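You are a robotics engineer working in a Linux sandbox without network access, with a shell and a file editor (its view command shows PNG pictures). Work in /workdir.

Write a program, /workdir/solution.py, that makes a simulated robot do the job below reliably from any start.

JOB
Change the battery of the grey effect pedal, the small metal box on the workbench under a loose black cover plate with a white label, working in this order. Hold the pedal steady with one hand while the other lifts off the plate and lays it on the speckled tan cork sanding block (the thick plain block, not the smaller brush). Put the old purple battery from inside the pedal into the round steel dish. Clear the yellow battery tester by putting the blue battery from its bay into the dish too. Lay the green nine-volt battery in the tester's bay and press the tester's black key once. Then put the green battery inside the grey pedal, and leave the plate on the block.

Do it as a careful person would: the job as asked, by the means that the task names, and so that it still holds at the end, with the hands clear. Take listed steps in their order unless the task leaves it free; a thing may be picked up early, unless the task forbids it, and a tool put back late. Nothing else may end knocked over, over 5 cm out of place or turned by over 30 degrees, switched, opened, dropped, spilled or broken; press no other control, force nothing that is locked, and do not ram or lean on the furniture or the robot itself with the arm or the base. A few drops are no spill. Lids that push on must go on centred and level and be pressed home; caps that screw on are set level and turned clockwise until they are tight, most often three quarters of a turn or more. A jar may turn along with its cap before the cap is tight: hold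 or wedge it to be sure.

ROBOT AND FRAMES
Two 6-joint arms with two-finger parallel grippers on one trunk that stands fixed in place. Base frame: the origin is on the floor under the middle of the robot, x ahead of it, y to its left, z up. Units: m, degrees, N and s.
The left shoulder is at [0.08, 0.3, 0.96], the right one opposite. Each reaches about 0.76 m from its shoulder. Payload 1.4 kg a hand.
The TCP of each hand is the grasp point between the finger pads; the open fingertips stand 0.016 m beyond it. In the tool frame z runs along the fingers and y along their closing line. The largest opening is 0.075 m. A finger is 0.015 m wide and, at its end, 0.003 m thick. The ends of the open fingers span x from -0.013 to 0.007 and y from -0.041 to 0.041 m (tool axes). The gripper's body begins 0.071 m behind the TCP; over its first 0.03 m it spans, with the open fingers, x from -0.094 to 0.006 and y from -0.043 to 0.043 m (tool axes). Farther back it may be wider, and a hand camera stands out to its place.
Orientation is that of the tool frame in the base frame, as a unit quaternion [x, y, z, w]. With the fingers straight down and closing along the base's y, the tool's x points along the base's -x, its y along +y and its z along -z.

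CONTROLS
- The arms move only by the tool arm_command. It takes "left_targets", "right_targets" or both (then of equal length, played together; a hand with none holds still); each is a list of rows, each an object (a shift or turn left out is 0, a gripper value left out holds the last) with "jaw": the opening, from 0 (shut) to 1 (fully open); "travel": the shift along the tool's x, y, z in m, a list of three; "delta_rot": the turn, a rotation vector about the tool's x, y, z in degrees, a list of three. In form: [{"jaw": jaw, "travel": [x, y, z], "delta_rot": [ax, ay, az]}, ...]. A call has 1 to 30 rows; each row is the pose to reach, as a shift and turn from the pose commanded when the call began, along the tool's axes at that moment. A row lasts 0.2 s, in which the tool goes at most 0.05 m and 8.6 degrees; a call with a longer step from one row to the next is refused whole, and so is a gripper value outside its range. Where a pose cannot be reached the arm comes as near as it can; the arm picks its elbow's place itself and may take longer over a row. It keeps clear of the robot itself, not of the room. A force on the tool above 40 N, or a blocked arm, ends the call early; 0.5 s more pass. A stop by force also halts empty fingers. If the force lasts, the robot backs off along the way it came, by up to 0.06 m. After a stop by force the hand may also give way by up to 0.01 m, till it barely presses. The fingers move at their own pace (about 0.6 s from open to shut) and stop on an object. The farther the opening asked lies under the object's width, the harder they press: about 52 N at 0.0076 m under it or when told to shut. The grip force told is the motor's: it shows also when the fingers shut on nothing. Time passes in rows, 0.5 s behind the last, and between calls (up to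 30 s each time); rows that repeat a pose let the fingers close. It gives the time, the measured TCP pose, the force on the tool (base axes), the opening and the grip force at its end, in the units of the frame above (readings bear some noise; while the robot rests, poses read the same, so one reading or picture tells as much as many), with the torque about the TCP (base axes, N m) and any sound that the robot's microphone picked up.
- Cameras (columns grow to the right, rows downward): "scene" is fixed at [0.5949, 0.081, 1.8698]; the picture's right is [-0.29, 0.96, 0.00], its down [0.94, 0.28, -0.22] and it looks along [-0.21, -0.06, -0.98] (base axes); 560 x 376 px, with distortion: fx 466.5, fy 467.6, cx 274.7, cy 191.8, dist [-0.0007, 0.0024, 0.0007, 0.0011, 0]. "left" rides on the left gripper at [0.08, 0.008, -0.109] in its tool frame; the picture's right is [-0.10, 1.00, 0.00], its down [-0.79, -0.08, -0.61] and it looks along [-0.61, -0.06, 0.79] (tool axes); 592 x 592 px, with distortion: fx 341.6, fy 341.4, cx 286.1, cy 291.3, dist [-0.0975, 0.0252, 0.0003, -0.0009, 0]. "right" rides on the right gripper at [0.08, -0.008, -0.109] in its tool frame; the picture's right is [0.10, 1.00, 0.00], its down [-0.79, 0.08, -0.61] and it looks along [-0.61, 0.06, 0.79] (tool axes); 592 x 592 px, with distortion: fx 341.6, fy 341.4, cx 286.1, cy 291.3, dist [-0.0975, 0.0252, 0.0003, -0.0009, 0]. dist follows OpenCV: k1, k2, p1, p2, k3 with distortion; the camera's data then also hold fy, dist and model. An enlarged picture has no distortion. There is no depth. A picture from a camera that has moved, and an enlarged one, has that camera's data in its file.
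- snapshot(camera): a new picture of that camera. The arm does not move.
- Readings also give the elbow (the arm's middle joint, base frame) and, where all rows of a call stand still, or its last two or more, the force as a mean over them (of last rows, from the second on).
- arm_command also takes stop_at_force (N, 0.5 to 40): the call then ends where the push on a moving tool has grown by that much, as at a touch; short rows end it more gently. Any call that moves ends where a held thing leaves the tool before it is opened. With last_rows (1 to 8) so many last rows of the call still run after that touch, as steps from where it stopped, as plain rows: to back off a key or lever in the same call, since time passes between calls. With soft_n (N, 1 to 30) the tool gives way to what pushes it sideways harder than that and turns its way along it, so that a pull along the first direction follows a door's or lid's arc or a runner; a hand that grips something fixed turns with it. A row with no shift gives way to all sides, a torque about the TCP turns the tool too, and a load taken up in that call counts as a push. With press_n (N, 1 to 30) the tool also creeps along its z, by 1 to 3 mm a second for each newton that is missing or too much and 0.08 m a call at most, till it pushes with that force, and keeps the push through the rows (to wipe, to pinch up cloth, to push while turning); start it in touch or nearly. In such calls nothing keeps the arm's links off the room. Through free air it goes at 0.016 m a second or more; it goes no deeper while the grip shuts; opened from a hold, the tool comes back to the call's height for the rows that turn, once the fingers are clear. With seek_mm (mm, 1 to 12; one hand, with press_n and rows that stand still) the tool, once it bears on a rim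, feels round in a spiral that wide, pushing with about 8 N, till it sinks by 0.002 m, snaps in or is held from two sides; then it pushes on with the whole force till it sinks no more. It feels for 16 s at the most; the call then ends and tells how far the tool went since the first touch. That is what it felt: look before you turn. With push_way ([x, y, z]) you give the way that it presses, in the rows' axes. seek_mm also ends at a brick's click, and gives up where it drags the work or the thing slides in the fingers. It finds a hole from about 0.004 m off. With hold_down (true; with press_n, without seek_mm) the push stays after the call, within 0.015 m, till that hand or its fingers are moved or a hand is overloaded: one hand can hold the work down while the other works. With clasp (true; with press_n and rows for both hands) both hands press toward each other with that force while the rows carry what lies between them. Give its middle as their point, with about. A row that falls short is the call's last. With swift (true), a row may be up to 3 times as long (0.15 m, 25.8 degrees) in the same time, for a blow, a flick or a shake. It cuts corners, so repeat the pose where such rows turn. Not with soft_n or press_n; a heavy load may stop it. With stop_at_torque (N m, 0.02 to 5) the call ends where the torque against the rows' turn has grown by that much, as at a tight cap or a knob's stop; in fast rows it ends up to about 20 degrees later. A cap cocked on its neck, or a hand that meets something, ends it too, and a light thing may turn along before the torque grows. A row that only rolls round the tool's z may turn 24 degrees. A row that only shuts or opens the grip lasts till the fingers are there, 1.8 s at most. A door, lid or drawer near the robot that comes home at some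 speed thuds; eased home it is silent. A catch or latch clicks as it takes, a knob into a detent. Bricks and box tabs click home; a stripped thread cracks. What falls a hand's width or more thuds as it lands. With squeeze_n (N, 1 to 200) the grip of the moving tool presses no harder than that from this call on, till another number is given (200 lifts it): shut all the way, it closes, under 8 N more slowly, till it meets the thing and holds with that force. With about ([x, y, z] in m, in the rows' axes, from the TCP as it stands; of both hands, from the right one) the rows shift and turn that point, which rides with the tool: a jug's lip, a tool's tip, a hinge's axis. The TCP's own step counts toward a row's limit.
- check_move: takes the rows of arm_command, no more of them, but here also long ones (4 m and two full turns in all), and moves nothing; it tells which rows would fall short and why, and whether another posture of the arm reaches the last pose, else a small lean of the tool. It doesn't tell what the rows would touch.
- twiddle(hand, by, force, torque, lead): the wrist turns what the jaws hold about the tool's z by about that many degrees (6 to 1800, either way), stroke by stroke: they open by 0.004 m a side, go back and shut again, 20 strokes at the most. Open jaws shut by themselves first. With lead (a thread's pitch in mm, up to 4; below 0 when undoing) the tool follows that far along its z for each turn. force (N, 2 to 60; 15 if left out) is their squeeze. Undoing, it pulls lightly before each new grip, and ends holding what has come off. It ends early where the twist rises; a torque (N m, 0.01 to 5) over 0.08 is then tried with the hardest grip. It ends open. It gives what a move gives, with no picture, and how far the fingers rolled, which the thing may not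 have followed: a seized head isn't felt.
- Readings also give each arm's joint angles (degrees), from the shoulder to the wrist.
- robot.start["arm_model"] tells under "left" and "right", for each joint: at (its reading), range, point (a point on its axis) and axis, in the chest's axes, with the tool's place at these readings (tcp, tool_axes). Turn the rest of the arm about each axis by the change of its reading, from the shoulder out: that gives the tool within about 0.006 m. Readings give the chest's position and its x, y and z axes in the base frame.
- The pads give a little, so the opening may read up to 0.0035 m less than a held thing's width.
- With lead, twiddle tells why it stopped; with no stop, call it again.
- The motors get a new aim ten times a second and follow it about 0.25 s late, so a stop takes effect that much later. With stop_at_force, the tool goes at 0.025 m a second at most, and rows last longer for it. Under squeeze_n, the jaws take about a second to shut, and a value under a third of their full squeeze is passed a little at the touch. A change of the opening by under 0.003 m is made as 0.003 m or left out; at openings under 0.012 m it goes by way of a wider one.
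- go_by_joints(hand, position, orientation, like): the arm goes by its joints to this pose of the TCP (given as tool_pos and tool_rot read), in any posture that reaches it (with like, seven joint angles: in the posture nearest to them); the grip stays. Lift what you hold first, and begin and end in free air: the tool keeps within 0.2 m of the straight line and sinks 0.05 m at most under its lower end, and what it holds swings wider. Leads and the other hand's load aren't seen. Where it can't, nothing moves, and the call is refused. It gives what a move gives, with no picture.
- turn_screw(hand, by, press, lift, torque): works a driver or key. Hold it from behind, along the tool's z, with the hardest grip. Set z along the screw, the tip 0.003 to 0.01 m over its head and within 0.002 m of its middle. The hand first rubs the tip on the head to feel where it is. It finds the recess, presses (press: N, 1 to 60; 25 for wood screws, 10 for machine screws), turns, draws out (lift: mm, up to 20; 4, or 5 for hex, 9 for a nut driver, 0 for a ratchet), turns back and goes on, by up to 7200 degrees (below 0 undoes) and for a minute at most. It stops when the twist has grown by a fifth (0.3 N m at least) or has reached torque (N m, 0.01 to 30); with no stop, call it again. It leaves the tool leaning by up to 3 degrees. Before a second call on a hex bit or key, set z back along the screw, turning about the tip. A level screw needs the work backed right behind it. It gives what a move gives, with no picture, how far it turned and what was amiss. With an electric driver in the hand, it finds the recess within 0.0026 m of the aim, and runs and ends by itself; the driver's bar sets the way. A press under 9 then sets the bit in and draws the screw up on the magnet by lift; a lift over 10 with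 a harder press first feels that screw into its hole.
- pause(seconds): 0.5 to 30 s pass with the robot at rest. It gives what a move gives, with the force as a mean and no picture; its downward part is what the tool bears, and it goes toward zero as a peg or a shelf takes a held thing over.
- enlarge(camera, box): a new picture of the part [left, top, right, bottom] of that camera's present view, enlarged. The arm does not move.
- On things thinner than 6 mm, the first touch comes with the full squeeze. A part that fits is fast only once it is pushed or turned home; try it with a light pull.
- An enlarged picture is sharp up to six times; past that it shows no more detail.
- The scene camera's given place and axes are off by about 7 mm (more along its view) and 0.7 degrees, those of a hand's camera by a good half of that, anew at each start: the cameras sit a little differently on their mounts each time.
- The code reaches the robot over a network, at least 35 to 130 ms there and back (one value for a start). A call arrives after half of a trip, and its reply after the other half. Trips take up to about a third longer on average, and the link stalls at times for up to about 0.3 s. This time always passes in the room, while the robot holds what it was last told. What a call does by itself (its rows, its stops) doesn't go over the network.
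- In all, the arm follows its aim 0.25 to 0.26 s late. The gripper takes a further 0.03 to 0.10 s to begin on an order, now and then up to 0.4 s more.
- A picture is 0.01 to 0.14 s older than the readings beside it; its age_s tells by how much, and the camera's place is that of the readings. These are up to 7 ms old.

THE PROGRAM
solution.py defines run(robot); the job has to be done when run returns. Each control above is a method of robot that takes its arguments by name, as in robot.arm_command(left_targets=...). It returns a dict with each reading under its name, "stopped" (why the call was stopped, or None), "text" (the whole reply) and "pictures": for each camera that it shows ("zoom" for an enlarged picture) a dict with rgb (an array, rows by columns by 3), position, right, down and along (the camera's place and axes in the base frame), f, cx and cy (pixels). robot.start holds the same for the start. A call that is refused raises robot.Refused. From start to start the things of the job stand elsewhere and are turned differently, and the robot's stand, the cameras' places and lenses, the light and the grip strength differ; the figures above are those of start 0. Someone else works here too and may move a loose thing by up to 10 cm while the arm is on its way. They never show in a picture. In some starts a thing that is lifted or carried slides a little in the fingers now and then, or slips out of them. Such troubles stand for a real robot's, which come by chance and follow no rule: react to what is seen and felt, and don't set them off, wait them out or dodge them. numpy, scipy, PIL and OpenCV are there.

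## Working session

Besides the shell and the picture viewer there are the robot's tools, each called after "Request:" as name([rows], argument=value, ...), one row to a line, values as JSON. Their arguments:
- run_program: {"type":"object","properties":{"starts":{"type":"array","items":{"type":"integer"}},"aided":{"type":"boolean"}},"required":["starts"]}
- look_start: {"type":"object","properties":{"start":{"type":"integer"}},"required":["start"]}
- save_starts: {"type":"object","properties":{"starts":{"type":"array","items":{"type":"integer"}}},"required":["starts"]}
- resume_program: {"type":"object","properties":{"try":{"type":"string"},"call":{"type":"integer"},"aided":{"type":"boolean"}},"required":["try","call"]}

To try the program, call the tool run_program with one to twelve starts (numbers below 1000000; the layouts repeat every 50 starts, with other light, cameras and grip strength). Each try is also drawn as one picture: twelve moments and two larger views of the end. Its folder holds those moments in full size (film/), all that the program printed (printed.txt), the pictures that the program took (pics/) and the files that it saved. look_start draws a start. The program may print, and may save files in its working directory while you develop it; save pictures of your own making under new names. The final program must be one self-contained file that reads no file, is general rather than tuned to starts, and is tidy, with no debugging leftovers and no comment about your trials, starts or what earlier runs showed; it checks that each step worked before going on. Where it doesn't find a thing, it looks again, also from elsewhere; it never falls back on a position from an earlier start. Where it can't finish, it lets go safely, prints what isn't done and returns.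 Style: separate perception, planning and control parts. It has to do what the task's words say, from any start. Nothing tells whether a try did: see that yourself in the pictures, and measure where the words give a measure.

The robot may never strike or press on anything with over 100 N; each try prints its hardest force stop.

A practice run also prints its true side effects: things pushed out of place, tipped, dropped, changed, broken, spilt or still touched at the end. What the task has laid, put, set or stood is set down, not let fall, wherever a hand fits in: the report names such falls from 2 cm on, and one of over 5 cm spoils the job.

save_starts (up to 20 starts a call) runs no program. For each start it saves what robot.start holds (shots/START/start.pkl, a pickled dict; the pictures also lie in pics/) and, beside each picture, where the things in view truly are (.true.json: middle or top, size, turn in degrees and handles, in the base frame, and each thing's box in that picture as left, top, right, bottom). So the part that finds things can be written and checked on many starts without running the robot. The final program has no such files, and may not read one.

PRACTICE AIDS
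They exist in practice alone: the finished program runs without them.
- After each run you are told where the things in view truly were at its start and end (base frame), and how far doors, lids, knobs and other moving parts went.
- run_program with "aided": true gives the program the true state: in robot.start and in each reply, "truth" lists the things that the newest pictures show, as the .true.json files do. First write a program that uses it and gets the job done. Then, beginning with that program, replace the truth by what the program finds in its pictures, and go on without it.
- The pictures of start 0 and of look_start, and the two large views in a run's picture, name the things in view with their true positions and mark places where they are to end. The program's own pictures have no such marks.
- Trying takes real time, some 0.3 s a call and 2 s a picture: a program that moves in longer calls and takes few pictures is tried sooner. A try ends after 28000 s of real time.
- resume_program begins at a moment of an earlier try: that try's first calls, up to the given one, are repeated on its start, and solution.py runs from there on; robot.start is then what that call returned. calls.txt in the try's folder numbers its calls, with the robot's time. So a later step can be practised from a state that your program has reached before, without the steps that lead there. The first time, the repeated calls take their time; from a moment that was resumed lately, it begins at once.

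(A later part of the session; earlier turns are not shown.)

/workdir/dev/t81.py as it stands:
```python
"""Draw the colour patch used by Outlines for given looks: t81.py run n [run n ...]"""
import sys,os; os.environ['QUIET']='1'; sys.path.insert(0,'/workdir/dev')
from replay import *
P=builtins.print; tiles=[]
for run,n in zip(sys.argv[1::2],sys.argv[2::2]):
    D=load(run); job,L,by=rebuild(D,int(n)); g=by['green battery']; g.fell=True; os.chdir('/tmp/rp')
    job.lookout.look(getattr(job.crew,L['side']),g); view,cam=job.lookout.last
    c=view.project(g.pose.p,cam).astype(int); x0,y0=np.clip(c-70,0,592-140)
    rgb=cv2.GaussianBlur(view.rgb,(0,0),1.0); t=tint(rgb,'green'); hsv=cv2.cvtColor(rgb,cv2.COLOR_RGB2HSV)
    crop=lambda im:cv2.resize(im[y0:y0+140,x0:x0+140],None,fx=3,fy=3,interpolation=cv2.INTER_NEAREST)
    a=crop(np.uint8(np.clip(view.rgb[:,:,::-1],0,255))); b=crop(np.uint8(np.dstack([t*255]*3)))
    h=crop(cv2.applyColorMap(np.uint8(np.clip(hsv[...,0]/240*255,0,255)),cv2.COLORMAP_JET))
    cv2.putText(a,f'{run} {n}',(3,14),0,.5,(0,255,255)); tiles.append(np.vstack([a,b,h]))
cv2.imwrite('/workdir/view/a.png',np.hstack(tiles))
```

Request:
run_program(starts=[178,179,180,181,182,183,184,185,186,187,188,189], aided=true)

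```text
start 178: the program ran to its end; ended at 465 s after 305 calls; force stops 0; side effects: none; picture: runs/040_start178/film.png
truly, at the start (base frame, m): grey effect pedal middle [0.47, -0.02, 0.904], turned 0.0 degrees; pedal base plate middle [0.445, -0.014, 0.929], turned 0.0 degrees; sanding block middle [0.366, 0.211, 0.895], turned 96.0 degrees; old nine-volt battery middle [0.498, -0.021, 0.904], turned -90.0 degrees; steel parts dish middle [0.523, 0.142, 0.901], turned -23.0 degrees; blue nine-volt battery middle [0.502, -0.175, 0.902], turned -90.0 degrees; green nine-volt battery middle [0.386, -0.188, 0.888], turned -89.0 degrees; tester bay top [0.502, -0.173, 0.894], turned -90.0 degrees; battery test key middle [0.502, -0.235, 0.909], slid to -0.0 (shut 0.0, open 0.002); battery tester middle [0.52, -0.2, 0.893], turned -90.0 degrees; volume pot middle [0.675, 0.32, 0.903], turned -90.0 degrees; pot holding block middle [0.675, 0.305, 0.895], turned -90.0 degrees; red hookup wire middle [0.675, 0.288, 0.908], turned -90.0 degrees; top bench drawer middle [0.535, -0.62, 0.76], slid to 0.0 (shut 0.0, open 0.36); spare guitar neck middle [0.678, -0.459, 0.89], turned -90.0 degrees; case latch wing middle [0.605, 0.656, 0.912], turned to 0.0 degrees (shut 0.0, open 180.0)
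truly, at the end (base frame, m): grey effect pedal middle [0.47, -0.022, 0.904], turned -1.0 degrees; pedal base plate middle [0.369, 0.21, 0.911], turned -85.0 degrees; old nine-volt battery middle [0.554, 0.135, 0.902], turned -86.0 degrees; steel parts dish middle [0.523, 0.142, 0.901], turned -24.0 degrees; blue nine-volt battery middle [0.509, 0.127, 0.902], turned 120.0 degrees; green nine-volt battery middle [0.502, -0.022, 0.904], turned -92.0 degrees; tester bay top [0.504, -0.174, 0.894], turned -90.0 degrees; battery test key middle [0.503, -0.235, 0.909], slid to -0.0 (shut 0.0, open 0.002); battery tester middle [0.521, -0.2, 0.893], turned -90.0 degrees; grey pedal jack middle [0.446, -0.06, 0.902], turned to 0.0 degrees (shut 0.0, open 8.0); volume pot middle [0.675, 0.32, 0.903], turned -90.0 degrees; pot holding block middle [0.675, 0.305, 0.895], turned -90.0 degrees; red hookup wire middle [0.675, 0.288, 0.908], turned -90.0 degrees
truly, parts that move: battery test key slides from 0 (shut) to 2 (open) mm: -0 at the start, -0 to 2 on the way, -0 at the end; top bench drawer slides from 0 (shut) to 360 (open) mm: 0 at the start, 0 to 0 on the way, 0 at the end; case latch wing turns from 0 (shut) to 180 (open) degrees: 0 at the start, 0 to 0 on the way, 0 at the end; grey pedal jack turns from 0 (shut) to 8 (open) degrees: 0 at the start, 0 to 0 on the way, 0 at the end
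INJECTED DROP purple battery at 0.60
Trying again: the purple battery slipped out of the right hand.
INJECTED DROP blue battery at 0.34
Trying again: the blue battery slipped out of the right hand.
INJECTED DROP green battery at 0.24
Trying again: the green battery slipped out of the right hand.
The battery is changed.
real time 704

start 179: the program ran to its end; ended at 426 s after 238 calls; force stops 0; side effects: none; picture: runs/040_start179/film.png
truly, at the start (base frame, m): grey effect pedal middle [0.47, -0.02, 0.904], turned 0.0 degrees; pedal base plate middle [0.445, -0.014, 0.929], turned 0.0 degrees; sanding block middle [0.381, 0.257, 0.895], turned -57.0 degrees; old nine-volt battery middle [0.498, -0.021, 0.904], turned -90.0 degrees; steel parts dish middle [0.55, 0.15, 0.901], turned -90.0 degrees; blue nine-volt battery middle [0.502, -0.175, 0.902], turned -90.0 degrees; green nine-volt battery middle [0.381, -0.139, 0.888], turned 50.0 degrees; tester bay top [0.502, -0.173, 0.894], turned -90.0 degrees; battery test key middle [0.502, -0.235, 0.909], slid to -0.0 (shut 0.0, open 0.002); battery tester middle [0.52, -0.2, 0.893], turned -90.0 degrees; grey pedal jack middle [0.446, -0.059, 0.902], turned to 0.0 degrees (shut 0.0, open 8.0); volume pot middle [0.675, 0.32, 0.903], turned -90.0 degrees; pot holding block middle [0.675, 0.305, 0.895], turned -90.0 degrees; red hookup wire middle [0.675, 0.288, 0.908], turned -90.0 degrees; top bench drawer middle [0.535, -0.62, 0.76], slid to 0.0 (shut 0.0, open 0.36); spare guitar neck middle [0.678, -0.459, 0.89], turned -90.0 degrees
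truly, at the end (base frame, m): grey effect pedal middle [0.47, -0.02, 0.904], turned 0.0 degrees; pedal base plate middle [0.385, 0.258, 0.911], turned -58.0 degrees; old nine-volt battery middle [0.53, 0.134, 0.907], turned 152.0 degrees; steel parts dish middle [0.55, 0.15, 0.901], turned -90.0 degrees; blue nine-volt battery middle [0.58, 0.153, 0.907], turned -62.0 degrees; green nine-volt battery middle [0.501, -0.02, 0.904], turned -90.0 degrees; tester bay top [0.505, -0.175, 0.894], turned -89.0 degrees; battery test key middle [0.505, -0.237, 0.909], slid to -0.0 (shut 0.0, open 0.002); battery tester middle [0.522, -0.202, 0.893], turned -89.0 degrees; grey pedal jack middle [0.446, -0.059, 0.902], turned to -0.0 degrees (shut 0.0, open 8.0); volume pot middle [0.675, 0.32, 0.903], turned -90.0 degrees; pot holding block middle [0.675, 0.305, 0.895], turned -90.0 degrees
truly, parts that move: battery test key slides from 0 (shut) to 2 (open) mm: -0 at the start, -0 to 2 on the way, -0 at the end; grey pedal jack turns from 0 (shut) to 8 (open) degrees: 0 at the start, 0 to 0 on the way, -0 at the end; top bench drawer slides from 0 (shut) to 360 (open) mm: 0 at the start, 0 to 0 on the way, 0 at the end
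INJECTED DROP purple battery at 0.22
Trying again: the purple battery slipped out of the left hand.
Trying again: the blue battery slipped out of the right hand.
INJECTED DROP green battery at 0.45
Trying again: the green battery slipped out of the right hand.
The battery is changed.
real time 666

start 180: the program ran to its end; ended at 435 s after 234 calls; force stops 0; side effects: none; picture: runs/040_start180/film.png
truly, at the start (base frame, m): grey effect pedal middle [0.52, 0.03, 0.904], turned 0.0 degrees; pedal base plate middle [0.495, 0.036, 0.929], turned 0.0 degrees; sanding block middle [0.444, 0.219, 0.895], turned -169.0 degrees; old nine-volt battery middle [0.548, 0.029, 0.904], turned -90.0 degrees; steel parts dish middle [0.6, 0.2, 0.901], turned -90.0 degrees; blue nine-volt battery middle [0.552, -0.125, 0.902], turned -90.0 degrees; green nine-volt battery middle [0.49, -0.13, 0.888], turned 142.0 degrees; tester bay top [0.552, -0.123, 0.894], turned -90.0 degrees; battery test key middle [0.552, -0.185, 0.909], slid to -0.0 (shut 0.0, open 0.002); battery tester middle [0.57, -0.15, 0.893], turned -90.0 degrees; top bench drawer middle [0.585, -0.57, 0.76], slid to 0.0 (shut 0.0, open 0.36); desoldering wick middle [0.741, 0.214, 0.884], turned -20.0 degrees; red plectrum middle [0.714, 0.145, 0.881], turned -60.0 degrees; spare guitar neck middle [0.728, -0.409, 0.89], turned -90.0 degrees; blue plectrum middle [0.71, 0.109, 0.881], turned 10.0 degrees
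truly, at the end (base frame, m): grey effect pedal middle [0.52, 0.03, 0.904], turned 1.0 degrees; pedal base plate middle [0.447, 0.218, 0.911], turned 10.0 degrees; old nine-volt battery middle [0.588, 0.18, 0.902], turned -30.0 degrees; steel parts dish middle [0.6, 0.2, 0.901], turned -90.0 degrees; blue nine-volt battery middle [0.605, 0.227, 0.907], turned -29.0 degrees; green nine-volt battery middle [0.55, 0.03, 0.904], turned -90.0 degrees; tester bay top [0.556, -0.122, 0.894], turned -90.0 degrees; battery test key middle [0.555, -0.183, 0.909], slid to -0.0 (shut 0.0, open 0.002); battery tester middle [0.573, -0.148, 0.893], turned -90.0 degrees; grey pedal jack middle [0.497, -0.009, 0.902], turned to 0.0 degrees (shut 0.0, open 8.0)
truly, parts that move: battery test key slides from 0 (shut) to 2 (open) mm: -0 at the start, -0 to 2 on the way, -0 at the end; top bench drawer slides from 0 (shut) to 360 (open) mm: 0 at the start, 0 to 0 on the way, 0 at the end; grey pedal jack turns from 0 (shut) to 8 (open) degrees: 0 at the start, 0 to 0 on the way, 0 at the end
INJECTED DROP blue battery at 0.21
Trying again: the blue battery slipped out of the right hand.
Trying again: the blue battery is not where it was.
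INJECTED DROP green battery at 0.13
Trying again: the green battery slipped out of the right hand.
The battery is changed.
real time 661

start 181: the program ran to its end; ended at 443 s after 236 calls; force stops 0; side effects: none; picture: runs/040_start181/film.png
truly, at the start (base frame, m): grey effect pedal middle [0.52, 0.03, 0.904], turned 0.0 degrees; pedal base plate middle [0.495, 0.036, 0.929], turned 0.0 degrees; sanding block middle [0.433, 0.127, 0.895], turned 1.0 degrees; old nine-volt battery middle [0.548, 0.029, 0.904], turned -90.0 degrees; steel parts dish middle [0.6, 0.2, 0.901], turned -90.0 degrees; blue nine-volt battery middle [0.552, -0.125, 0.902], turned -90.0 degrees; green nine-volt battery middle [0.425, -0.063, 0.888], turned -65.0 degrees; tester bay top [0.552, -0.123, 0.894], turned -90.0 degrees; battery test key middle [0.552, -0.185, 0.909], slid to -0.0 (shut 0.0, open 0.002); battery tester middle [0.57, -0.15, 0.893], turned -90.0 degrees; top bench drawer middle [0.585, -0.57, 0.76], slid to 0.0 (shut 0.0, open 0.36); pot holding block middle [0.725, 0.355, 0.895], turned -90.0 degrees; red hookup wire middle [0.725, 0.338, 0.908], turned -90.0 degrees; volume pot middle [0.725, 0.37, 0.903], turned -90.0 degrees; desoldering wick middle [0.741, 0.214, 0.884], turned -20.0 degrees; red plectrum middle [0.714, 0.145, 0.881], turned -60.0 degrees
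truly, at the end (base frame, m): grey effect pedal middle [0.521, 0.028, 0.904], turned 0.0 degrees; pedal base plate middle [0.44, 0.129, 0.911], turned 1.0 degrees; sanding block middle [0.433, 0.127, 0.895], turned 1.0 degrees; old nine-volt battery middle [0.606, 0.174, 0.902], turned 0.0 degrees; steel parts dish middle [0.6, 0.2, 0.901], turned -90.0 degrees; blue nine-volt battery middle [0.585, 0.22, 0.907], turned -150.0 degrees; green nine-volt battery middle [0.549, 0.029, 0.904], turned -90.0 degrees; tester bay top [0.554, -0.123, 0.894], turned -90.0 degrees; battery test key middle [0.554, -0.185, 0.909], slid to -0.0 (shut 0.0, open 0.002); battery tester middle [0.571, -0.149, 0.893], turned -90.0 degrees; grey pedal jack middle [0.497, -0.01, 0.902], turned to 0.0 degrees (shut 0.0, open 8.0)
truly, parts that move: battery test key slides from 0 (shut) to 2 (open) mm: -0 at the start, -0 to 2 on the way, -0 at the end; top bench drawer slides from 0 (shut) to 360 (open) mm: 0 at the start, 0 to 0 on the way, 0 at the end; grey pedal jack turns from 0 (shut) to 8 (open) degrees: 0 at the start, 0 to 0 on the way, 0 at the end
INJECTED DROP blue battery at 0.50
Trying again: the blue battery slipped out of the right hand.
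Trying again: the blue battery is not where it was.
INJECTED DROP green battery at 0.69
Trying again: the green battery slipped out of the right hand.
The battery is changed.
real time 688

start 182: the program ran to its end; ended at 476 s after 273 calls; force stops 0; side effects: none; picture: runs/040_start182/film.png
truly, at the start (base frame, m): grey effect pedal middle [0.52, -0.02, 0.904], turned 0.0 degrees; pedal base plate middle [0.495, -0.014, 0.929], turned 0.0 degrees; sanding block middle [0.447, 0.178, 0.895], turned 26.0 degrees; old nine-volt battery middle [0.548, -0.021, 0.904], turned -90.0 degrees; steel parts dish middle [0.6, 0.15, 0.901], turned -90.0 degrees; blue nine-volt battery middle [0.552, -0.175, 0.902], turned -90.0 degrees; green nine-volt battery middle [0.416, -0.055, 0.888], turned 52.0 degrees; tester bay top [0.552, -0.173, 0.894], turned -90.0 degrees; battery test key middle [0.552, -0.235, 0.909], slid to -0.0 (shut 0.0, open 0.002); battery tester middle [0.57, -0.2, 0.893], turned -90.0 degrees; grey pedal jack middle [0.496, -0.059, 0.902], turned to 0.0 degrees (shut 0.0, open 8.0); desoldering wick middle [0.741, 0.164, 0.884], turned -20.0 degrees; top bench drawer middle [0.585, -0.62, 0.76], slid to 0.0 (shut 0.0, open 0.36)
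truly, at the end (base frame, m): grey effect pedal middle [0.522, -0.019, 0.904], turned 0.0 degrees; pedal base plate middle [0.455, 0.181, 0.911], turned 26.0 degrees; sanding block middle [0.447, 0.178, 0.895], turned 26.0 degrees; old nine-volt battery middle [0.606, 0.124, 0.902], turned 1.0 degrees; steel parts dish middle [0.6, 0.15, 0.901], turned -90.0 degrees; blue nine-volt battery middle [0.585, 0.168, 0.902], turned -149.0 degrees; green nine-volt battery middle [0.554, -0.018, 0.904], turned -90.0 degrees; tester bay top [0.553, -0.175, 0.894], turned -90.0 degrees; battery test key middle [0.553, -0.236, 0.909], slid to -0.0 (shut 0.0, open 0.002); battery tester middle [0.571, -0.201, 0.893], turned -90.0 degrees; grey pedal jack middle [0.498, -0.058, 0.902], turned to 0.0 degrees (shut 0.0, open 8.0)
truly, parts that move: battery test key slides from 0 (shut) to 2 (open) mm: -0 at the start, -0 to 2 on the way, -0 at the end; grey pedal jack turns from 0 (shut) to 8 (open) degrees: 0 at the start, 0 to 0 on the way, 0 at the end; top bench drawer slides from 0 (shut) to 360 (open) mm: 0 at the start, 0 to 0 on the way, 0 at the end
INJECTED DROP purple battery at 0.40
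Trying again: the purple battery slipped out of the left hand.
INJECTED DROP blue battery at 0.80
Trying again: the blue battery slipped out of the right hand.
Trying again: the blue battery slipped out of the left hand.
INJECTED DROP green battery at 0.84
Trying again: the green battery slipped out of the right hand.
The battery is changed.
real time 720

start 183: the program ran to its end; ended at 301 s after 125 calls; force stops 0; side effects: nine volt was dropped, not set down; old nine-volt battery was let fall 5 cm into its place; picture: runs/040_start183/film.png
truly, at the start (base frame, m): grey effect pedal middle [0.52, 0.03, 0.904], turned 0.0 degrees; pedal base plate middle [0.495, 0.036, 0.929], turned 0.0 degrees; sanding block middle [0.445, 0.135, 0.895], turned 32.0 degrees; old nine-volt battery middle [0.548, 0.029, 0.904], turned -90.0 degrees; steel parts dish middle [0.607, 0.154, 0.901], turned 180.0 degrees; blue nine-volt battery middle [0.552, -0.125, 0.902], turned -90.0 degrees; green nine-volt battery middle [0.432, -0.099, 0.888], turned 47.0 degrees; tester bay top [0.552, -0.123, 0.894], turned -90.0 degrees; battery test key middle [0.552, -0.185, 0.909], slid to -0.0 (shut 0.0, open 0.002); battery tester middle [0.57, -0.15, 0.893], turned -90.0 degrees; top bench drawer middle [0.585, -0.57, 0.76], slid to 0.0 (shut 0.0, open 0.36); pot holding block middle [0.725, 0.355, 0.895], turned -90.0 degrees; red hookup wire middle [0.725, 0.338, 0.908], turned -90.0 degrees; volume pot middle [0.725, 0.37, 0.903], turned -90.0 degrees; desoldering wick middle [0.741, 0.214, 0.884], turned -20.0 degrees; red plectrum middle [0.714, 0.145, 0.881], turned -60.0 degrees
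truly, at the end (base frame, m): grey effect pedal middle [0.519, 0.028, 0.904], turned 2.0 degrees; pedal base plate middle [0.45, 0.138, 0.911], turned 33.0 degrees; sanding block middle [0.445, 0.135, 0.895], turned 32.0 degrees; old nine-volt battery middle [0.619, 0.067, 0.888], turned -148.0 degrees; steel parts dish middle [0.607, 0.154, 0.901], turned 180.0 degrees; blue nine-volt battery middle [0.552, -0.125, 0.902], turned -90.0 degrees; green nine-volt battery middle [0.432, -0.099, 0.888], turned 47.0 degrees; tester bay top [0.552, -0.123, 0.894], turned -90.0 degrees; battery test key middle [0.552, -0.185, 0.909], slid to -0.0 (shut 0.0, open 0.002); battery tester middle [0.57, -0.15, 0.893], turned -90.0 degrees; grey pedal jack middle [0.497, -0.011, 0.902], turned to -0.0 degrees (shut 0.0, open 8.0)
truly, parts that move: battery test key slides from 0 (shut) to 2 (open) mm: -0 at the start, -0 to -0 on the way, -0 at the end; top bench drawer slides from 0 (shut) to 360 (open) mm: 0 at the start, 0 to 0 on the way, 0 at the end; grey pedal jack turns from 0 (shut) to 8 (open) degrees: 0 at the start, 0 to 0 on the way, -0 at the end
INJECTED DROP purple battery at 0.35
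Trying again: the purple battery slipped out of the left hand.
Trying again: the purple battery slipped out of the right hand.
Stopping: no hand can take the purple battery to the dish.
Not done: put the purple battery into the dish; put the blue battery into the dish; test the green battery; put the green battery into the pedal; check the result.
real time 559

start 184: the program ran to its end; ended at 489 s after 287 calls; force stops 0; side effects: none; picture: runs/040_start184/film.png
truly, at the start (base frame, m): grey effect pedal middle [0.47, -0.02, 0.904], turned 0.0 degrees; pedal base plate middle [0.445, -0.014, 0.929], turned 0.0 degrees; sanding block middle [0.398, 0.175, 0.895], turned 112.0 degrees; old nine-volt battery middle [0.498, -0.021, 0.904], turned -90.0 degrees; steel parts dish middle [0.55, 0.15, 0.901], turned -90.0 degrees; blue nine-volt battery middle [0.502, -0.175, 0.902], turned -90.0 degrees; green nine-volt battery middle [0.429, -0.186, 0.888], turned 153.0 degrees; tester bay top [0.502, -0.173, 0.894], turned -90.0 degrees; battery test key middle [0.502, -0.235, 0.909], slid to -0.0 (shut 0.0, open 0.002); battery tester middle [0.52, -0.2, 0.893], turned -90.0 degrees; top bench drawer middle [0.535, -0.62, 0.76], slid to 0.0 (shut 0.0, open 0.36); red plectrum middle [0.664, 0.095, 0.881], turned -60.0 degrees; spare guitar neck middle [0.678, -0.459, 0.89], turned -90.0 degrees; blue plectrum middle [0.66, 0.059, 0.881], turned 10.0 degrees
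truly, at the end (base frame, m): grey effect pedal middle [0.469, -0.02, 0.904], turned 0.0 degrees; pedal base plate middle [0.399, 0.175, 0.911], turned -67.0 degrees; old nine-volt battery middle [0.533, 0.131, 0.907], turned 150.0 degrees; steel parts dish middle [0.55, 0.15, 0.901], turned -90.0 degrees; blue nine-volt battery middle [0.573, 0.167, 0.902], turned -30.0 degrees; green nine-volt battery middle [0.499, -0.021, 0.904], turned -90.0 degrees; tester bay top [0.503, -0.174, 0.894], turned -90.0 degrees; battery test key middle [0.503, -0.236, 0.909], slid to -0.0 (shut 0.0, open 0.002); battery tester middle [0.521, -0.201, 0.893], turned -90.0 degrees; grey pedal jack middle [0.445, -0.059, 0.902], turned to 0.0 degrees (shut 0.0, open 8.0); volume pot middle [0.675, 0.32, 0.903], turned -90.0 degrees; pot holding block middle [0.675, 0.305, 0.895], turned -90.0 degrees; red hookup wire middle [0.675, 0.288, 0.908], turned -90.0 degrees
truly, parts that move: battery test key slides from 0 (shut) to 2 (open) mm: -0 at the start, -0 to 2 on the way, -0 at the end; top bench drawer slides from 0 (shut) to 360 (open) mm: 0 at the start, 0 to 0 on the way, 0 at the end; grey pedal jack turns from 0 (shut) to 8 (open) degrees: 0 at the start, 0 to 0 on the way, 0 at the end; tuner switch turns from -14 (shut) to 14 (open) degrees: -14 at the start, -14 to -14 on the way, -14 at the end
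INJECTED DROP purple battery at 0.39
Trying again: the purple battery slipped out of the left hand.
INJECTED DROP blue battery at 0.66
Trying again: the blue battery slipped out of the right hand.
INJECTED DROP green battery at 0.05
Trying again: the green battery slipped out of the right hand.
The battery is changed.
real time 708

start 185: the program ran to its end; ended at 530 s after 305 calls; force stops 0; side effects: none; picture: runs/040_start185/film.png
truly, at the start (base frame, m): grey effect pedal middle [0.52, -0.02, 0.904], turned 0.0 degrees; pedal base plate middle [0.495, -0.014, 0.929], turned 0.0 degrees; sanding block middle [0.478, 0.258, 0.895], turned 88.0 degrees; old nine-volt battery middle [0.548, -0.021, 0.904], turned -90.0 degrees; steel parts dish middle [0.6, 0.15, 0.901], turned -90.0 degrees; blue nine-volt battery middle [0.552, -0.175, 0.902], turned -90.0 degrees; green nine-volt battery middle [0.407, -0.166, 0.888], turned 103.0 degrees; tester bay top [0.552, -0.173, 0.894], turned -90.0 degrees; battery test key middle [0.552, -0.235, 0.909], slid to -0.0 (shut 0.0, open 0.002); battery tester middle [0.57, -0.2, 0.893], turned -90.0 degrees; grey pedal jack middle [0.496, -0.059, 0.902], turned to 0.0 degrees (shut 0.0, open 8.0); pot holding block middle [0.725, 0.305, 0.895], turned -90.0 degrees; volume pot middle [0.725, 0.32, 0.903], turned -90.0 degrees; desoldering wick middle [0.741, 0.164, 0.884], turned -20.0 degrees; top bench drawer middle [0.585, -0.62, 0.76], slid to 0.0 (shut 0.0, open 0.36)
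truly, at the end (base frame, m): grey effect pedal middle [0.52, -0.02, 0.904], turned 3.0 degrees; pedal base plate middle [0.48, 0.255, 0.911], turned -92.0 degrees; old nine-volt battery middle [0.575, 0.128, 0.902], turned 30.0 degrees; steel parts dish middle [0.6, 0.15, 0.901], turned -90.0 degrees; blue nine-volt battery middle [0.63, 0.149, 0.902], turned -89.0 degrees; green nine-volt battery middle [0.552, -0.017, 0.904], turned -87.0 degrees; tester bay top [0.551, -0.171, 0.894], turned -89.0 degrees; battery test key middle [0.551, -0.232, 0.909], slid to -0.0 (shut 0.0, open 0.002); battery tester middle [0.568, -0.197, 0.893], turned -89.0 degrees; grey pedal jack middle [0.498, -0.059, 0.902], turned to 0.0 degrees (shut 0.0, open 8.0)
truly, parts that move: battery test key slides from 0 (shut) to 2 (open) mm: -0 at the start, -0 to 2 on the way, -0 at the end; grey pedal jack turns from 0 (shut) to 8 (open) degrees: 0 at the start, 0 to 0 on the way, 0 at the end; top bench drawer slides from 0 (shut) to 360 (open) mm: 0 at the start, 0 to 0 on the way, 0 at the end
INJECTED DROP purple battery at 0.13
Trying again: the purple battery slipped out of the left hand.
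INJECTED DROP blue battery at 0.19
Trying again: the blue battery slipped out of the right hand.
Trying again: the blue battery slipped out of the left hand.
The battery is changed.
real time 763

start 186: the program ran to its end; ended at 407 s after 233 calls; force stops 0; side effects: none; picture: runs/040_start186/film.png
truly, at the start (base frame, m): grey effect pedal middle [0.47, -0.02, 0.904], turned 0.0 degrees; pedal base plate middle [0.445, -0.014, 0.929], turned 0.0 degrees; sanding block middle [0.405, 0.171, 0.895], turned 128.0 degrees; old nine-volt battery middle [0.498, -0.021, 0.904], turned -90.0 degrees; steel parts dish middle [0.55, 0.15, 0.901], turned -90.0 degrees; blue nine-volt battery middle [0.502, -0.175, 0.902], turned -90.0 degrees; green nine-volt battery middle [0.408, -0.181, 0.888], turned -148.0 degrees; tester bay top [0.502, -0.173, 0.894], turned -90.0 degrees; battery test key middle [0.502, -0.235, 0.909], slid to -0.0 (shut 0.0, open 0.002); battery tester middle [0.52, -0.2, 0.893], turned -90.0 degrees; pot holding block middle [0.675, 0.305, 0.895], turned -90.0 degrees; volume pot middle [0.675, 0.32, 0.903], turned -90.0 degrees; red hookup wire middle [0.675, 0.288, 0.908], turned -90.0 degrees; desoldering wick middle [0.691, 0.164, 0.884], turned -20.0 degrees; scorched soldering board middle [0.715, 0.315, 0.883], turned -90.0 degrees; top bench drawer middle [0.535, -0.62, 0.76], slid to 0.0 (shut 0.0, open 0.36)
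truly, at the end (base frame, m): grey effect pedal middle [0.47, -0.02, 0.904], turned 0.0 degrees; pedal base plate middle [0.411, 0.17, 0.911], turned -52.0 degrees; old nine-volt battery middle [0.572, 0.168, 0.902], turned -60.0 degrees; steel parts dish middle [0.55, 0.15, 0.901], turned -90.0 degrees; blue nine-volt battery middle [0.535, 0.13, 0.902], turned -60.0 degrees; green nine-volt battery middle [0.499, -0.021, 0.904], turned -90.0 degrees; tester bay top [0.503, -0.175, 0.894], turned -90.0 degrees; battery test key middle [0.502, -0.236, 0.909], slid to -0.0 (shut 0.0, open 0.002); battery tester middle [0.52, -0.201, 0.893], turned -90.0 degrees; grey pedal jack middle [0.446, -0.059, 0.902], turned to 0.0 degrees (shut 0.0, open 8.0); volume pot middle [0.675, 0.32, 0.903], turned -90.0 degrees; pot holding block middle [0.675, 0.305, 0.895], turned -90.0 degrees; red hookup wire middle [0.675, 0.288, 0.908], turned -90.0 degrees
truly, parts that move: battery test key slides from 0 (shut) to 2 (open) mm: -0 at the start, -0 to 2 on the way, -0 at the end; top bench drawer slides from 0 (shut) to 360 (open) mm: 0 at the start, 0 to 0 on the way, 0 at the end; grey pedal jack turns from 0 (shut) to 8 (open) degrees: 0 at the start, 0 to 0 on the way, 0 at the end
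INJECTED DROP purple battery at 0.61
Trying again: the purple battery slipped out of the left hand.
INJECTED DROP blue battery at 0.70
Trying again: the blue battery slipped out of the right hand.
INJECTED DROP green battery at 0.61
Trying again: the green battery slipped out of the right hand.
The battery is changed.
real time 636

start 187: the program ran to its end; ended at 431 s after 248 calls; force stops 0; side effects: none; picture: runs/040_start187/film.png
truly, at the start (base frame, m): grey effect pedal middle [0.52, 0.03, 0.904], turned 0.0 degrees; pedal base plate middle [0.495, 0.036, 0.929], turned 0.0 degrees; sanding block middle [0.435, 0.199, 0.895], turned -169.0 degrees; old nine-volt battery middle [0.548, 0.029, 0.904], turned -90.0 degrees; steel parts dish middle [0.6, 0.2, 0.901], turned -90.0 degrees; blue nine-volt battery middle [0.552, -0.125, 0.902], turned -90.0 degrees; green nine-volt battery middle [0.469, -0.079, 0.888], turned -149.0 degrees; tester bay top [0.552, -0.123, 0.894], turned -90.0 degrees; battery test key middle [0.552, -0.185, 0.909], slid to -0.0 (shut 0.0, open 0.002); battery tester middle [0.57, -0.15, 0.893], turned -90.0 degrees; top bench drawer middle [0.585, -0.57, 0.76], slid to 0.0 (shut 0.0, open 0.36); pot holding block middle [0.725, 0.355, 0.895], turned -90.0 degrees; red hookup wire middle [0.725, 0.338, 0.908], turned -90.0 degrees; desoldering wick middle [0.741, 0.214, 0.884], turned -20.0 degrees; volume pot middle [0.725, 0.37, 0.903], turned -90.0 degrees; red plectrum middle [0.714, 0.145, 0.881], turned -60.0 degrees
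truly, at the end (base frame, m): grey effect pedal middle [0.521, 0.033, 0.904], turned 1.0 degrees; pedal base plate middle [0.442, 0.201, 0.911], turned 11.0 degrees; sanding block middle [0.435, 0.199, 0.895], turned -169.0 degrees; old nine-volt battery middle [0.585, 0.18, 0.902], turned -32.0 degrees; steel parts dish middle [0.6, 0.2, 0.901], turned -90.0 degrees; blue nine-volt battery middle [0.603, 0.226, 0.902], turned -30.0 degrees; green nine-volt battery middle [0.553, 0.035, 0.904], turned -90.0 degrees; tester bay top [0.554, -0.124, 0.894], turned -90.0 degrees; battery test key middle [0.554, -0.185, 0.909], slid to -0.0 (shut 0.0, open 0.002); battery tester middle [0.572, -0.15, 0.893], turned -90.0 degrees; grey pedal jack middle [0.498, -0.006, 0.902], turned to 0.0 degrees (shut 0.0, open 8.0)
truly, parts that move: battery test key slides from 0 (shut) to 2 (open) mm: -0 at the start, -0 to 2 on the way, -0 at the end; top bench drawer slides from 0 (shut) to 360 (open) mm: 0 at the start, 0 to 0 on the way, 0 at the end; grey pedal jack turns from 0 (shut) to 8 (open) degrees: 0 at the start, 0 to 0 on the way, 0 at the end
INJECTED DROP purple battery at 0.36
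Trying again: the purple battery slipped out of the left hand.
INJECTED DROP blue battery at 0.82
Trying again: the blue battery slipped out of the right hand.
The battery is changed.
real time 659

start 188: the program ran to its end; ended at 410 s after 252 calls; force stops 0; side effects: none; picture: runs/040_start188/film.png
truly, at the start (base frame, m): grey effect pedal middle [0.52, 0.03, 0.904], turned 0.0 degrees; pedal base plate middle [0.495, 0.036, 0.929], turned 0.0 degrees; sanding block middle [0.433, 0.187, 0.895], turned 96.0 degrees; old nine-volt battery middle [0.548, 0.029, 0.904], turned -90.0 degrees; steel parts dish middle [0.592, 0.225, 0.901], turned 87.0 degrees; blue nine-volt battery middle [0.552, -0.125, 0.902], turned -90.0 degrees; green nine-volt battery middle [0.415, -0.037, 0.888], turned 147.0 degrees; tester bay top [0.552, -0.123, 0.894], turned -90.0 degrees; battery test key middle [0.552, -0.185, 0.909], slid to -0.0 (shut 0.0, open 0.002); battery tester middle [0.57, -0.15, 0.893], turned -90.0 degrees; top bench drawer middle [0.585, -0.57, 0.76], slid to 0.0 (shut 0.0, open 0.36); desoldering wick middle [0.741, 0.214, 0.884], turned -20.0 degrees; red plectrum middle [0.714, 0.145, 0.881], turned -60.0 degrees; spare guitar neck middle [0.728, -0.409, 0.89], turned -90.0 degrees; blue plectrum middle [0.71, 0.109, 0.881], turned 10.0 degrees
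truly, at the end (base frame, m): grey effect pedal middle [0.521, 0.029, 0.904], turned 0.0 degrees; pedal base plate middle [0.437, 0.181, 0.911], turned -84.0 degrees; old nine-volt battery middle [0.597, 0.2, 0.902], turned 1.0 degrees; steel parts dish middle [0.592, 0.225, 0.901], turned 87.0 degrees; blue nine-volt battery middle [0.597, 0.25, 0.902], turned 1.0 degrees; green nine-volt battery middle [0.548, 0.03, 0.904], turned -80.0 degrees; tester bay top [0.554, -0.124, 0.894], turned -90.0 degrees; battery test key middle [0.554, -0.185, 0.909], slid to -0.0 (shut 0.0, open 0.002); battery tester middle [0.572, -0.15, 0.893], turned -90.0 degrees; grey pedal jack middle [0.497, -0.009, 0.902], turned to 0.0 degrees (shut 0.0, open 8.0)
truly, parts that move: battery test key slides from 0 (shut) to 2 (open) mm: -0 at the start, -0 to 2 on the way, -0 at the end; top bench drawer slides from 0 (shut) to 360 (open) mm: 0 at the start, 0 to 0 on the way, 0 at the end; grey pedal jack turns from 0 (shut) to 8 (open) degrees: 0 at the start, 0 to 0 on the way, 0 at the end
The battery is changed.
real time 622

start 189: the program ran to its end; ended at 590 s after 234 calls; force stops 0; side effects: nine volt was dropped, not set down; old nine-volt battery was let fall 6 cm into its place; picture: runs/040_start189/film.png
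truly, at the start (base frame, m): grey effect pedal middle [0.52, -0.07, 0.904], turned 0.0 degrees; pedal base plate middle [0.495, -0.064, 0.929], turned 0.0 degrees; sanding block middle [0.44, 0.051, 0.895], turned 75.0 degrees; old nine-volt battery middle [0.548, -0.071, 0.904], turned -90.0 degrees; steel parts dish middle [0.6, 0.1, 0.901], turned -90.0 degrees; blue nine-volt battery middle [0.552, -0.225, 0.902], turned -90.0 degrees; green nine-volt battery middle [0.475, -0.144, 0.888], turned 179.0 degrees; tester bay top [0.552, -0.223, 0.894], turned -90.0 degrees; battery test key middle [0.552, -0.285, 0.909], slid to -0.0 (shut 0.0, open 0.002); grey pedal jack middle [0.496, -0.109, 0.902], turned to 0.0 degrees (shut 0.0, open 8.0); battery tester middle [0.57, -0.25, 0.893], turned -90.0 degrees; volume pot middle [0.725, 0.27, 0.903], turned -90.0 degrees; pot holding block middle [0.725, 0.255, 0.895], turned -90.0 degrees; red hookup wire middle [0.725, 0.238, 0.908], turned -90.0 degrees
truly, at the end (base frame, m): grey effect pedal middle [0.52, -0.071, 0.904], turned 0.0 degrees; pedal base plate middle [0.45, 0.102, 0.911], turned -103.0 degrees; sanding block middle [0.45, 0.108, 0.895], turned 77.0 degrees; old nine-volt battery middle [0.63, 0.094, 0.907], turned 24.0 degrees; steel parts dish middle [0.6, 0.1, 0.901], turned -90.0 degrees; blue nine-volt battery middle [0.552, -0.225, 0.902], turned -90.0 degrees; green nine-volt battery middle [0.475, -0.144, 0.888], turned 179.0 degrees; tester bay top [0.552, -0.223, 0.894], turned -90.0 degrees; battery test key middle [0.552, -0.285, 0.909], slid to -0.0 (shut 0.0, open 0.002); grey pedal jack middle [0.497, -0.109, 0.902], turned to 0.0 degrees (shut 0.0, open 8.0); battery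 tester middle [0.57, -0.25, 0.893], turned -90.0 degrees
truly, parts that move: battery test key slides from 0 (shut) to 2 (open) mm: -0 at the start, -0 to -0 on the way, -0 at the end; grey pedal jack turns from 0 (shut) to 8 (open) degrees: 0 at the start, 0 to 0 on the way, 0 at the end
Trying again: the block is not where it was.
INJECTED DROP purple battery at 0.87
Trying again: the purple battery slipped out of the right hand.
Trying again: the purple battery is not where it was.
Trying again: the purple battery is not where it was.
Trying again: the purple battery is not where it was.
Trying again: the purple battery is not where it was.
Trying again: the purple battery is not where it was.
Trying again: the left hand has no clean grip on the purple battery.
Trying again: the purple battery is not where it was.
Trying again: the purple battery is not where it was.
Trying again: the purple battery is not where it was.
Trying again: the left hand has no clean grip on the purple battery.
Trying again: the purple battery is not where it was.
Stopping: the purple battery is not where it was.
Not done: put the purple battery into the dish; put the blue battery into the dish; test the green battery; put the green battery into the pedal; check the result.
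real time 936
```

```bash
cd /workdir; cat > dev/tr2.sh <<'EOF'
#!/bin/bash
# tr2.sh RUN_start pattern lines name3 : condensed trace from the last match on, keeping one thing's matches
f=/workdir/runs/$1/trace.txt; n=$(grep -n "$2" $f | tail -1 | cut -d: -f1); drop=$(echo "pla|tes|dis|blo|pur|blu|gre|ped" | sed -E "s/(\|$4|^$4\|)//")
tail -n +$n $f | grep -vE "steer" | grep -vE "^   #[0-9]+ t=[0-9]+ [a-z]+ rows=[0-9]+  " | sed -E "s/($drop)[?*]? [0-9.]+\/[0-9]+( e\[[^]]*\]-?[0-9]*)? ?\|? ?//g; s/corr \[[^]]*\] //; s/np.float64//g; s/([0-9]\.[0-9]{4})[0-9]+/\1/g" | cut -c1-150 | head -$3
EOF
chmod +x dev/tr2.sh; dev/tr2.sh 040_start189 "INJECTED" 62 pur; grep TRUTH runs/040_start189/trace.txt; dev/tr2.sh 040_start183 "INJECTED" 70 pur | grep -vE "outlines|^   #"
```

```text
PRINT INJECTED DROP purple battery at 0.87
PRINT Trying again: the purple battery slipped out of the right hand.
MOVE purple battery
INSPECT purple battery
  look #89 left 5.4s/m38 pur 0.79/39 e[  4.2 -23.3  -0.5]-179
  look #91 left 3.6s/m22 pur 0.29/40 e[  4.2 -23.1  -0.5]-179
   outlines True 1 0.0s misfit 2.03 -> 2.03  tilt 90
   outlines True 2 0.1s misfit 1.99 -> 0.36 OVERRULED tilt 78
  look #93 left 4.5s/m22 pur 0.33/39 e[-40.1  -9.2  30.8]162
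   outlines True 3 0.2s misfit 1.91 -> 0.61 OVERRULED tilt 77
  look #95 left 4.2s/m20 pur 0.82/39 e[-39.2  -9.3  30.8]164
 plan 2.2s ('left purple battery cost 6.07 at [580.5  79.5 956.4] yaw 5 pitch 44 roll 13 open 37', '->', 'dish', '')
   #96 t=233 left rows=1 jaw=37.0 [ 552.7  117.3 1035.5] w=37.1 g=0 F= [ 0.5 -1.3 -0.7]
 approach left purple battery cost 6.07 at [580.5  79.5 956.4] yaw 5 pitch 44 roll 13 open 37
   outlines True 4 0.2s misfit 2.16 -> 1.25 OVERRULED tilt 85
  look #98 left 3.5s/m21 pur 0.70/39 e[ -9.  -18.1   2.4]-156
PRINT Trying again: the purple battery is not where it was.
  survey #100 4.1s pur 0.45/50 e[  0.6 -19.5  -0.5]-176 | 
MOVE purple battery
INSPECT purple battery
  look #102 left 4.1s/m27 pur 0.29/40 e[  3.3 -23.   -0.5]-179
   outlines True 1 0.0s misfit 1.97 -> 1.97  tilt 90
   outlines True 2 0.1s misfit 1.94 -> 0.57 OVERRULED tilt 78
  look #104 left 3.7s/m23 pur 0.27/40 e[-42.7  -8.1  32. ]161
   outlines True 3 0.2s misfit 1.84 -> 0.80 OVERRULED tilt 77
  look #106 left 4.2s/m20 pur 0.81/39 e[-36.6  -9.9  28.1]164
 plan 1.6s ('left purple battery cost 6.76 at [589.3  80.8 953.1] yaw -4 pitch 40 roll 11 open 37', '->', 'dish', '')
 approach left purple battery cost 6.76 at [589.3  80.8 953.1] yaw -4 pitch 40 roll 11 open 37
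   outlines True 4 0.1s misfit 1.55 -> 1.55  tilt 77
  look #108 left 3.4s/m18 pur 0.34/40 e[-36.6  -9.9  28.1]164
   outlines True 5 0.3s misfit 2.02 -> 2.02  tilt 77
  look #110 left 3.2s/m16 pur 0.29/39 e[-36.6  -9.9  28.1]164
   outlines True 6 0.2s misfit 2.32 -> 1.19 OVERRULED tilt 86
  look #114 left 2.5s/m17 pur 0.31/39 e[-10.8 -18.9   4.6]43
PRINT Trying again: the purple battery is not where it was.
  survey #116 3.3s pur 0.43/50 e[  3.2 -18.   -0.5]4 | 
MOVE purple battery
INSPECT purple battery
  look #118 left 0.5s/m25 pur 0.86/50 e[  5.4 -21.4  -0.5]1
   outlines True 1 0.0s misfit 1.94 -> 1.94  tilt 90
   outlines True 2 0.1s misfit 1.89 -> 0.57 OVERRULED tilt 68
  look #120 left 0.6s/m21 pur 0.86/50 e[-45.8  -7.6  30. ]-46
   outlines True 3 0.2s misfit 1.06 -> 1.06  tilt 70
  look #122 left 0.7s/m24 pur 0.62/50 e[-46.7  -9.   30.2]-44
 plan 0.4s ('left purple battery cost 0.87 at [568.5  94.  962.5] yaw -53 pitch 52 roll 14 open 46', '->', 'dish', '')
   #123 t=306 left rows=1 jaw=46.0 [ 544.9  117.  1031.7] w=46.0 g=0 F= [-1.5  2.3 -2.7]
 approach left purple battery cost 0.87 at [568.5  94.  962.5] yaw -53 pitch 52 roll 14 open 46
   outlines True 4 0.2s misfit 2.05 -> 2.05  tilt 90
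  look #125 left 3.4s/m68 pur 0.92/50 e[  6.5 -21.7  -0.5]0
PRINT Trying again: the purple battery is not where it was.
  survey #127 1.0s pur 0.93/50 e[  6.5 -21.7  -0.5]0 | 
MOVE purple battery
INSPECT purple battery
  look #129 left 0.4s/m21 pur 0.88/50 e[  6.4 -21.1  -0.2]0
   outlines True 1 0.0s misfit 1.82 -> 1.82  tilt 89
   outlines True 2 0.1s misfit 1.94 -> 0.48 OVERRULED tilt 86
  look #131 left 0.5s/m22 pur 0.88/50 e[-48.   -4.8  39. ]-23
   outlines True 3 0.1s misfit 1.80 -> 0.78 OVERRULED tilt 76
  look #133 left 2.9s/m21 pur 0.86/50 e[-39.1  -6.6  33.5]-19
 plan 1.5s ('left purple battery cost 9.63 at [588.3  85.1 961.2] yaw -18 pitch 38 roll 8 open 37', '->', 'dish', '')
   #134 t=332 left rows=1 jaw=37.0 [ 543.7  119.6 1045.7] w=37.1 g=0 F= [-0.2  0.6 -0.9]
 approach left purple battery cost 9.63 at [588.3  85.1 961.2] yaw -18 pitch 38 roll 8 open 37
TRUTH ped [520. -71. 904.] yaw 0.0 tilt 0; pla [450. 102. 911.] yaw -103.0 tilt 0; blo [450. 108. 895.] yaw 77.0 tilt 0; pur [630.  94. 907.] yaw 24.0 tilt 90; dis [600. 100. 901.] yaw -90.0 tilt 0; blu [ 552. -225.  902.] yaw -90.0 tilt 0; gre [ 475. -144.  888.] yaw 179.0 tilt 0; tes [ 570. -250.  893.] yaw -90.0 tilt 0;
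PRINT INJECTED DROP purple battery at 0.35
PRINT Trying again: the purple battery slipped out of the left hand.
MOVE purple battery
INSPECT purple battery
  look #84 left 4.7s/m22 pur 0.79/32 e[-22.4   7.7  11.3]180 | 
  look #86 left 5.1s/m31 pur 0.18/46 e[-22.3   8.3  10.4]180
  look #88 left 4.6s/m34 pur 0.17/41 e[-5.5 -1.4 -2.7]-179
  look #90 left 3.8s/m23 pur 0.17/41 e[-6.8 -1.9 -3.1]-179
 plan 2.2s ('right purple battery cost 26.82 at [629.3  53.4 910.8] yaw 36 pitch 57 roll 1 open 37', '->', 'bench', ((1.3128), array([ 0.5, -0.2]), 0)
 approach right purple battery cost 26.82 at [629.3  53.4 910.8] yaw 36 pitch 57 roll 1 open 37
  look #94 right 0.6s/m11 pur 0.93/45 e[-8.9  1.9 -1.3]179
  look #96 right 3.3s/m2 pur? 0.00/10 e[-8.9  1.9 -1.3]179
  look #100 right 1.1s/m2 pur? 0.00/0 e[-8.9  1.9 -1.3]179
  look #102 right 1.2s/m-1 pur? 0.00/0 e[-8.9  1.9 -1.3]179
  lowered; off by [ -2.5  -1.7 -19.9] () {'slack': inf}
  look #104 right 1.1s/m4 pur? 0.02/3 e[-8.9  1.9 -1.3]179
  look #107 right 1.0s/m7 pur? 0.00/0 e[-8.9  1.9 -1.3]179
  look #109 right 1.2s/m6 pur? 0.00/0 e[-8.9  1.9 -1.3]179
  look #111 right 1.0s/m5 pur? 0.00/0 e[-8.9  1.9 -1.3]179
  look #113 right 0.8s/m6 pur? 0.00/0 e[-8.9  1.9 -1.3]179
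  lowered; off by [ 0.6  0.2 -1.2] (0.0, (0.0025)) {}
PRINT Trying again: the purple battery slipped out of the right hand.
MOVE purple battery
INSPECT purple battery
  look #120 left 5.3s/m23 pur 0.79/24 e[-11.    0.8   0.5]-180
  look #122 left 4.4s/m30 pur 0.26/24 e[-32.5  -5.8   8.9]129
  look #124 left 4.8s/m13 pur 0.32/27 e[-32.5  -5.8   8.9]129
 plan 9.4s None
PRINT Stopping: no hand can take the purple battery to the dish.
PRINT Not done: put the purple battery into the dish; put the blue battery into the dish; test the green battery; put the green battery into the pedal
TRUTH ped [519.  28. 904.] yaw 2.0 tilt 0; pla [450. 138. 911.] yaw 33.0 tilt 0; blo [445. 135. 895.] yaw 32.0 tilt 0; pur [619.  67. 888.] yaw -148.0
```

```bash
cd /workdir; sed -e "s/g=by\['green battery'\]/g=by[os.environ.get('B','green')+' battery']/; s/tint(rgb,'green')/tint(rgb,g.shape.colour)/; s#hsv\[...,0\]/240#hsv[...,0]/360#; s/c=view.project(g.pose.p,cam)/c=view.project(np.array(L['truth'][g.name]['centre'])+job.scene.pedal.pose.p-L['truth']['pedal']['centre'],cam)/" -i dev/t81.py; B=purple OMP_NUM_THREADS=1 timeout 300 python dev/t81.py 040_start189 118 040_start189 120 040_start189 122 040_start183 86 040_start183 122
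```

```text
(no output)
```

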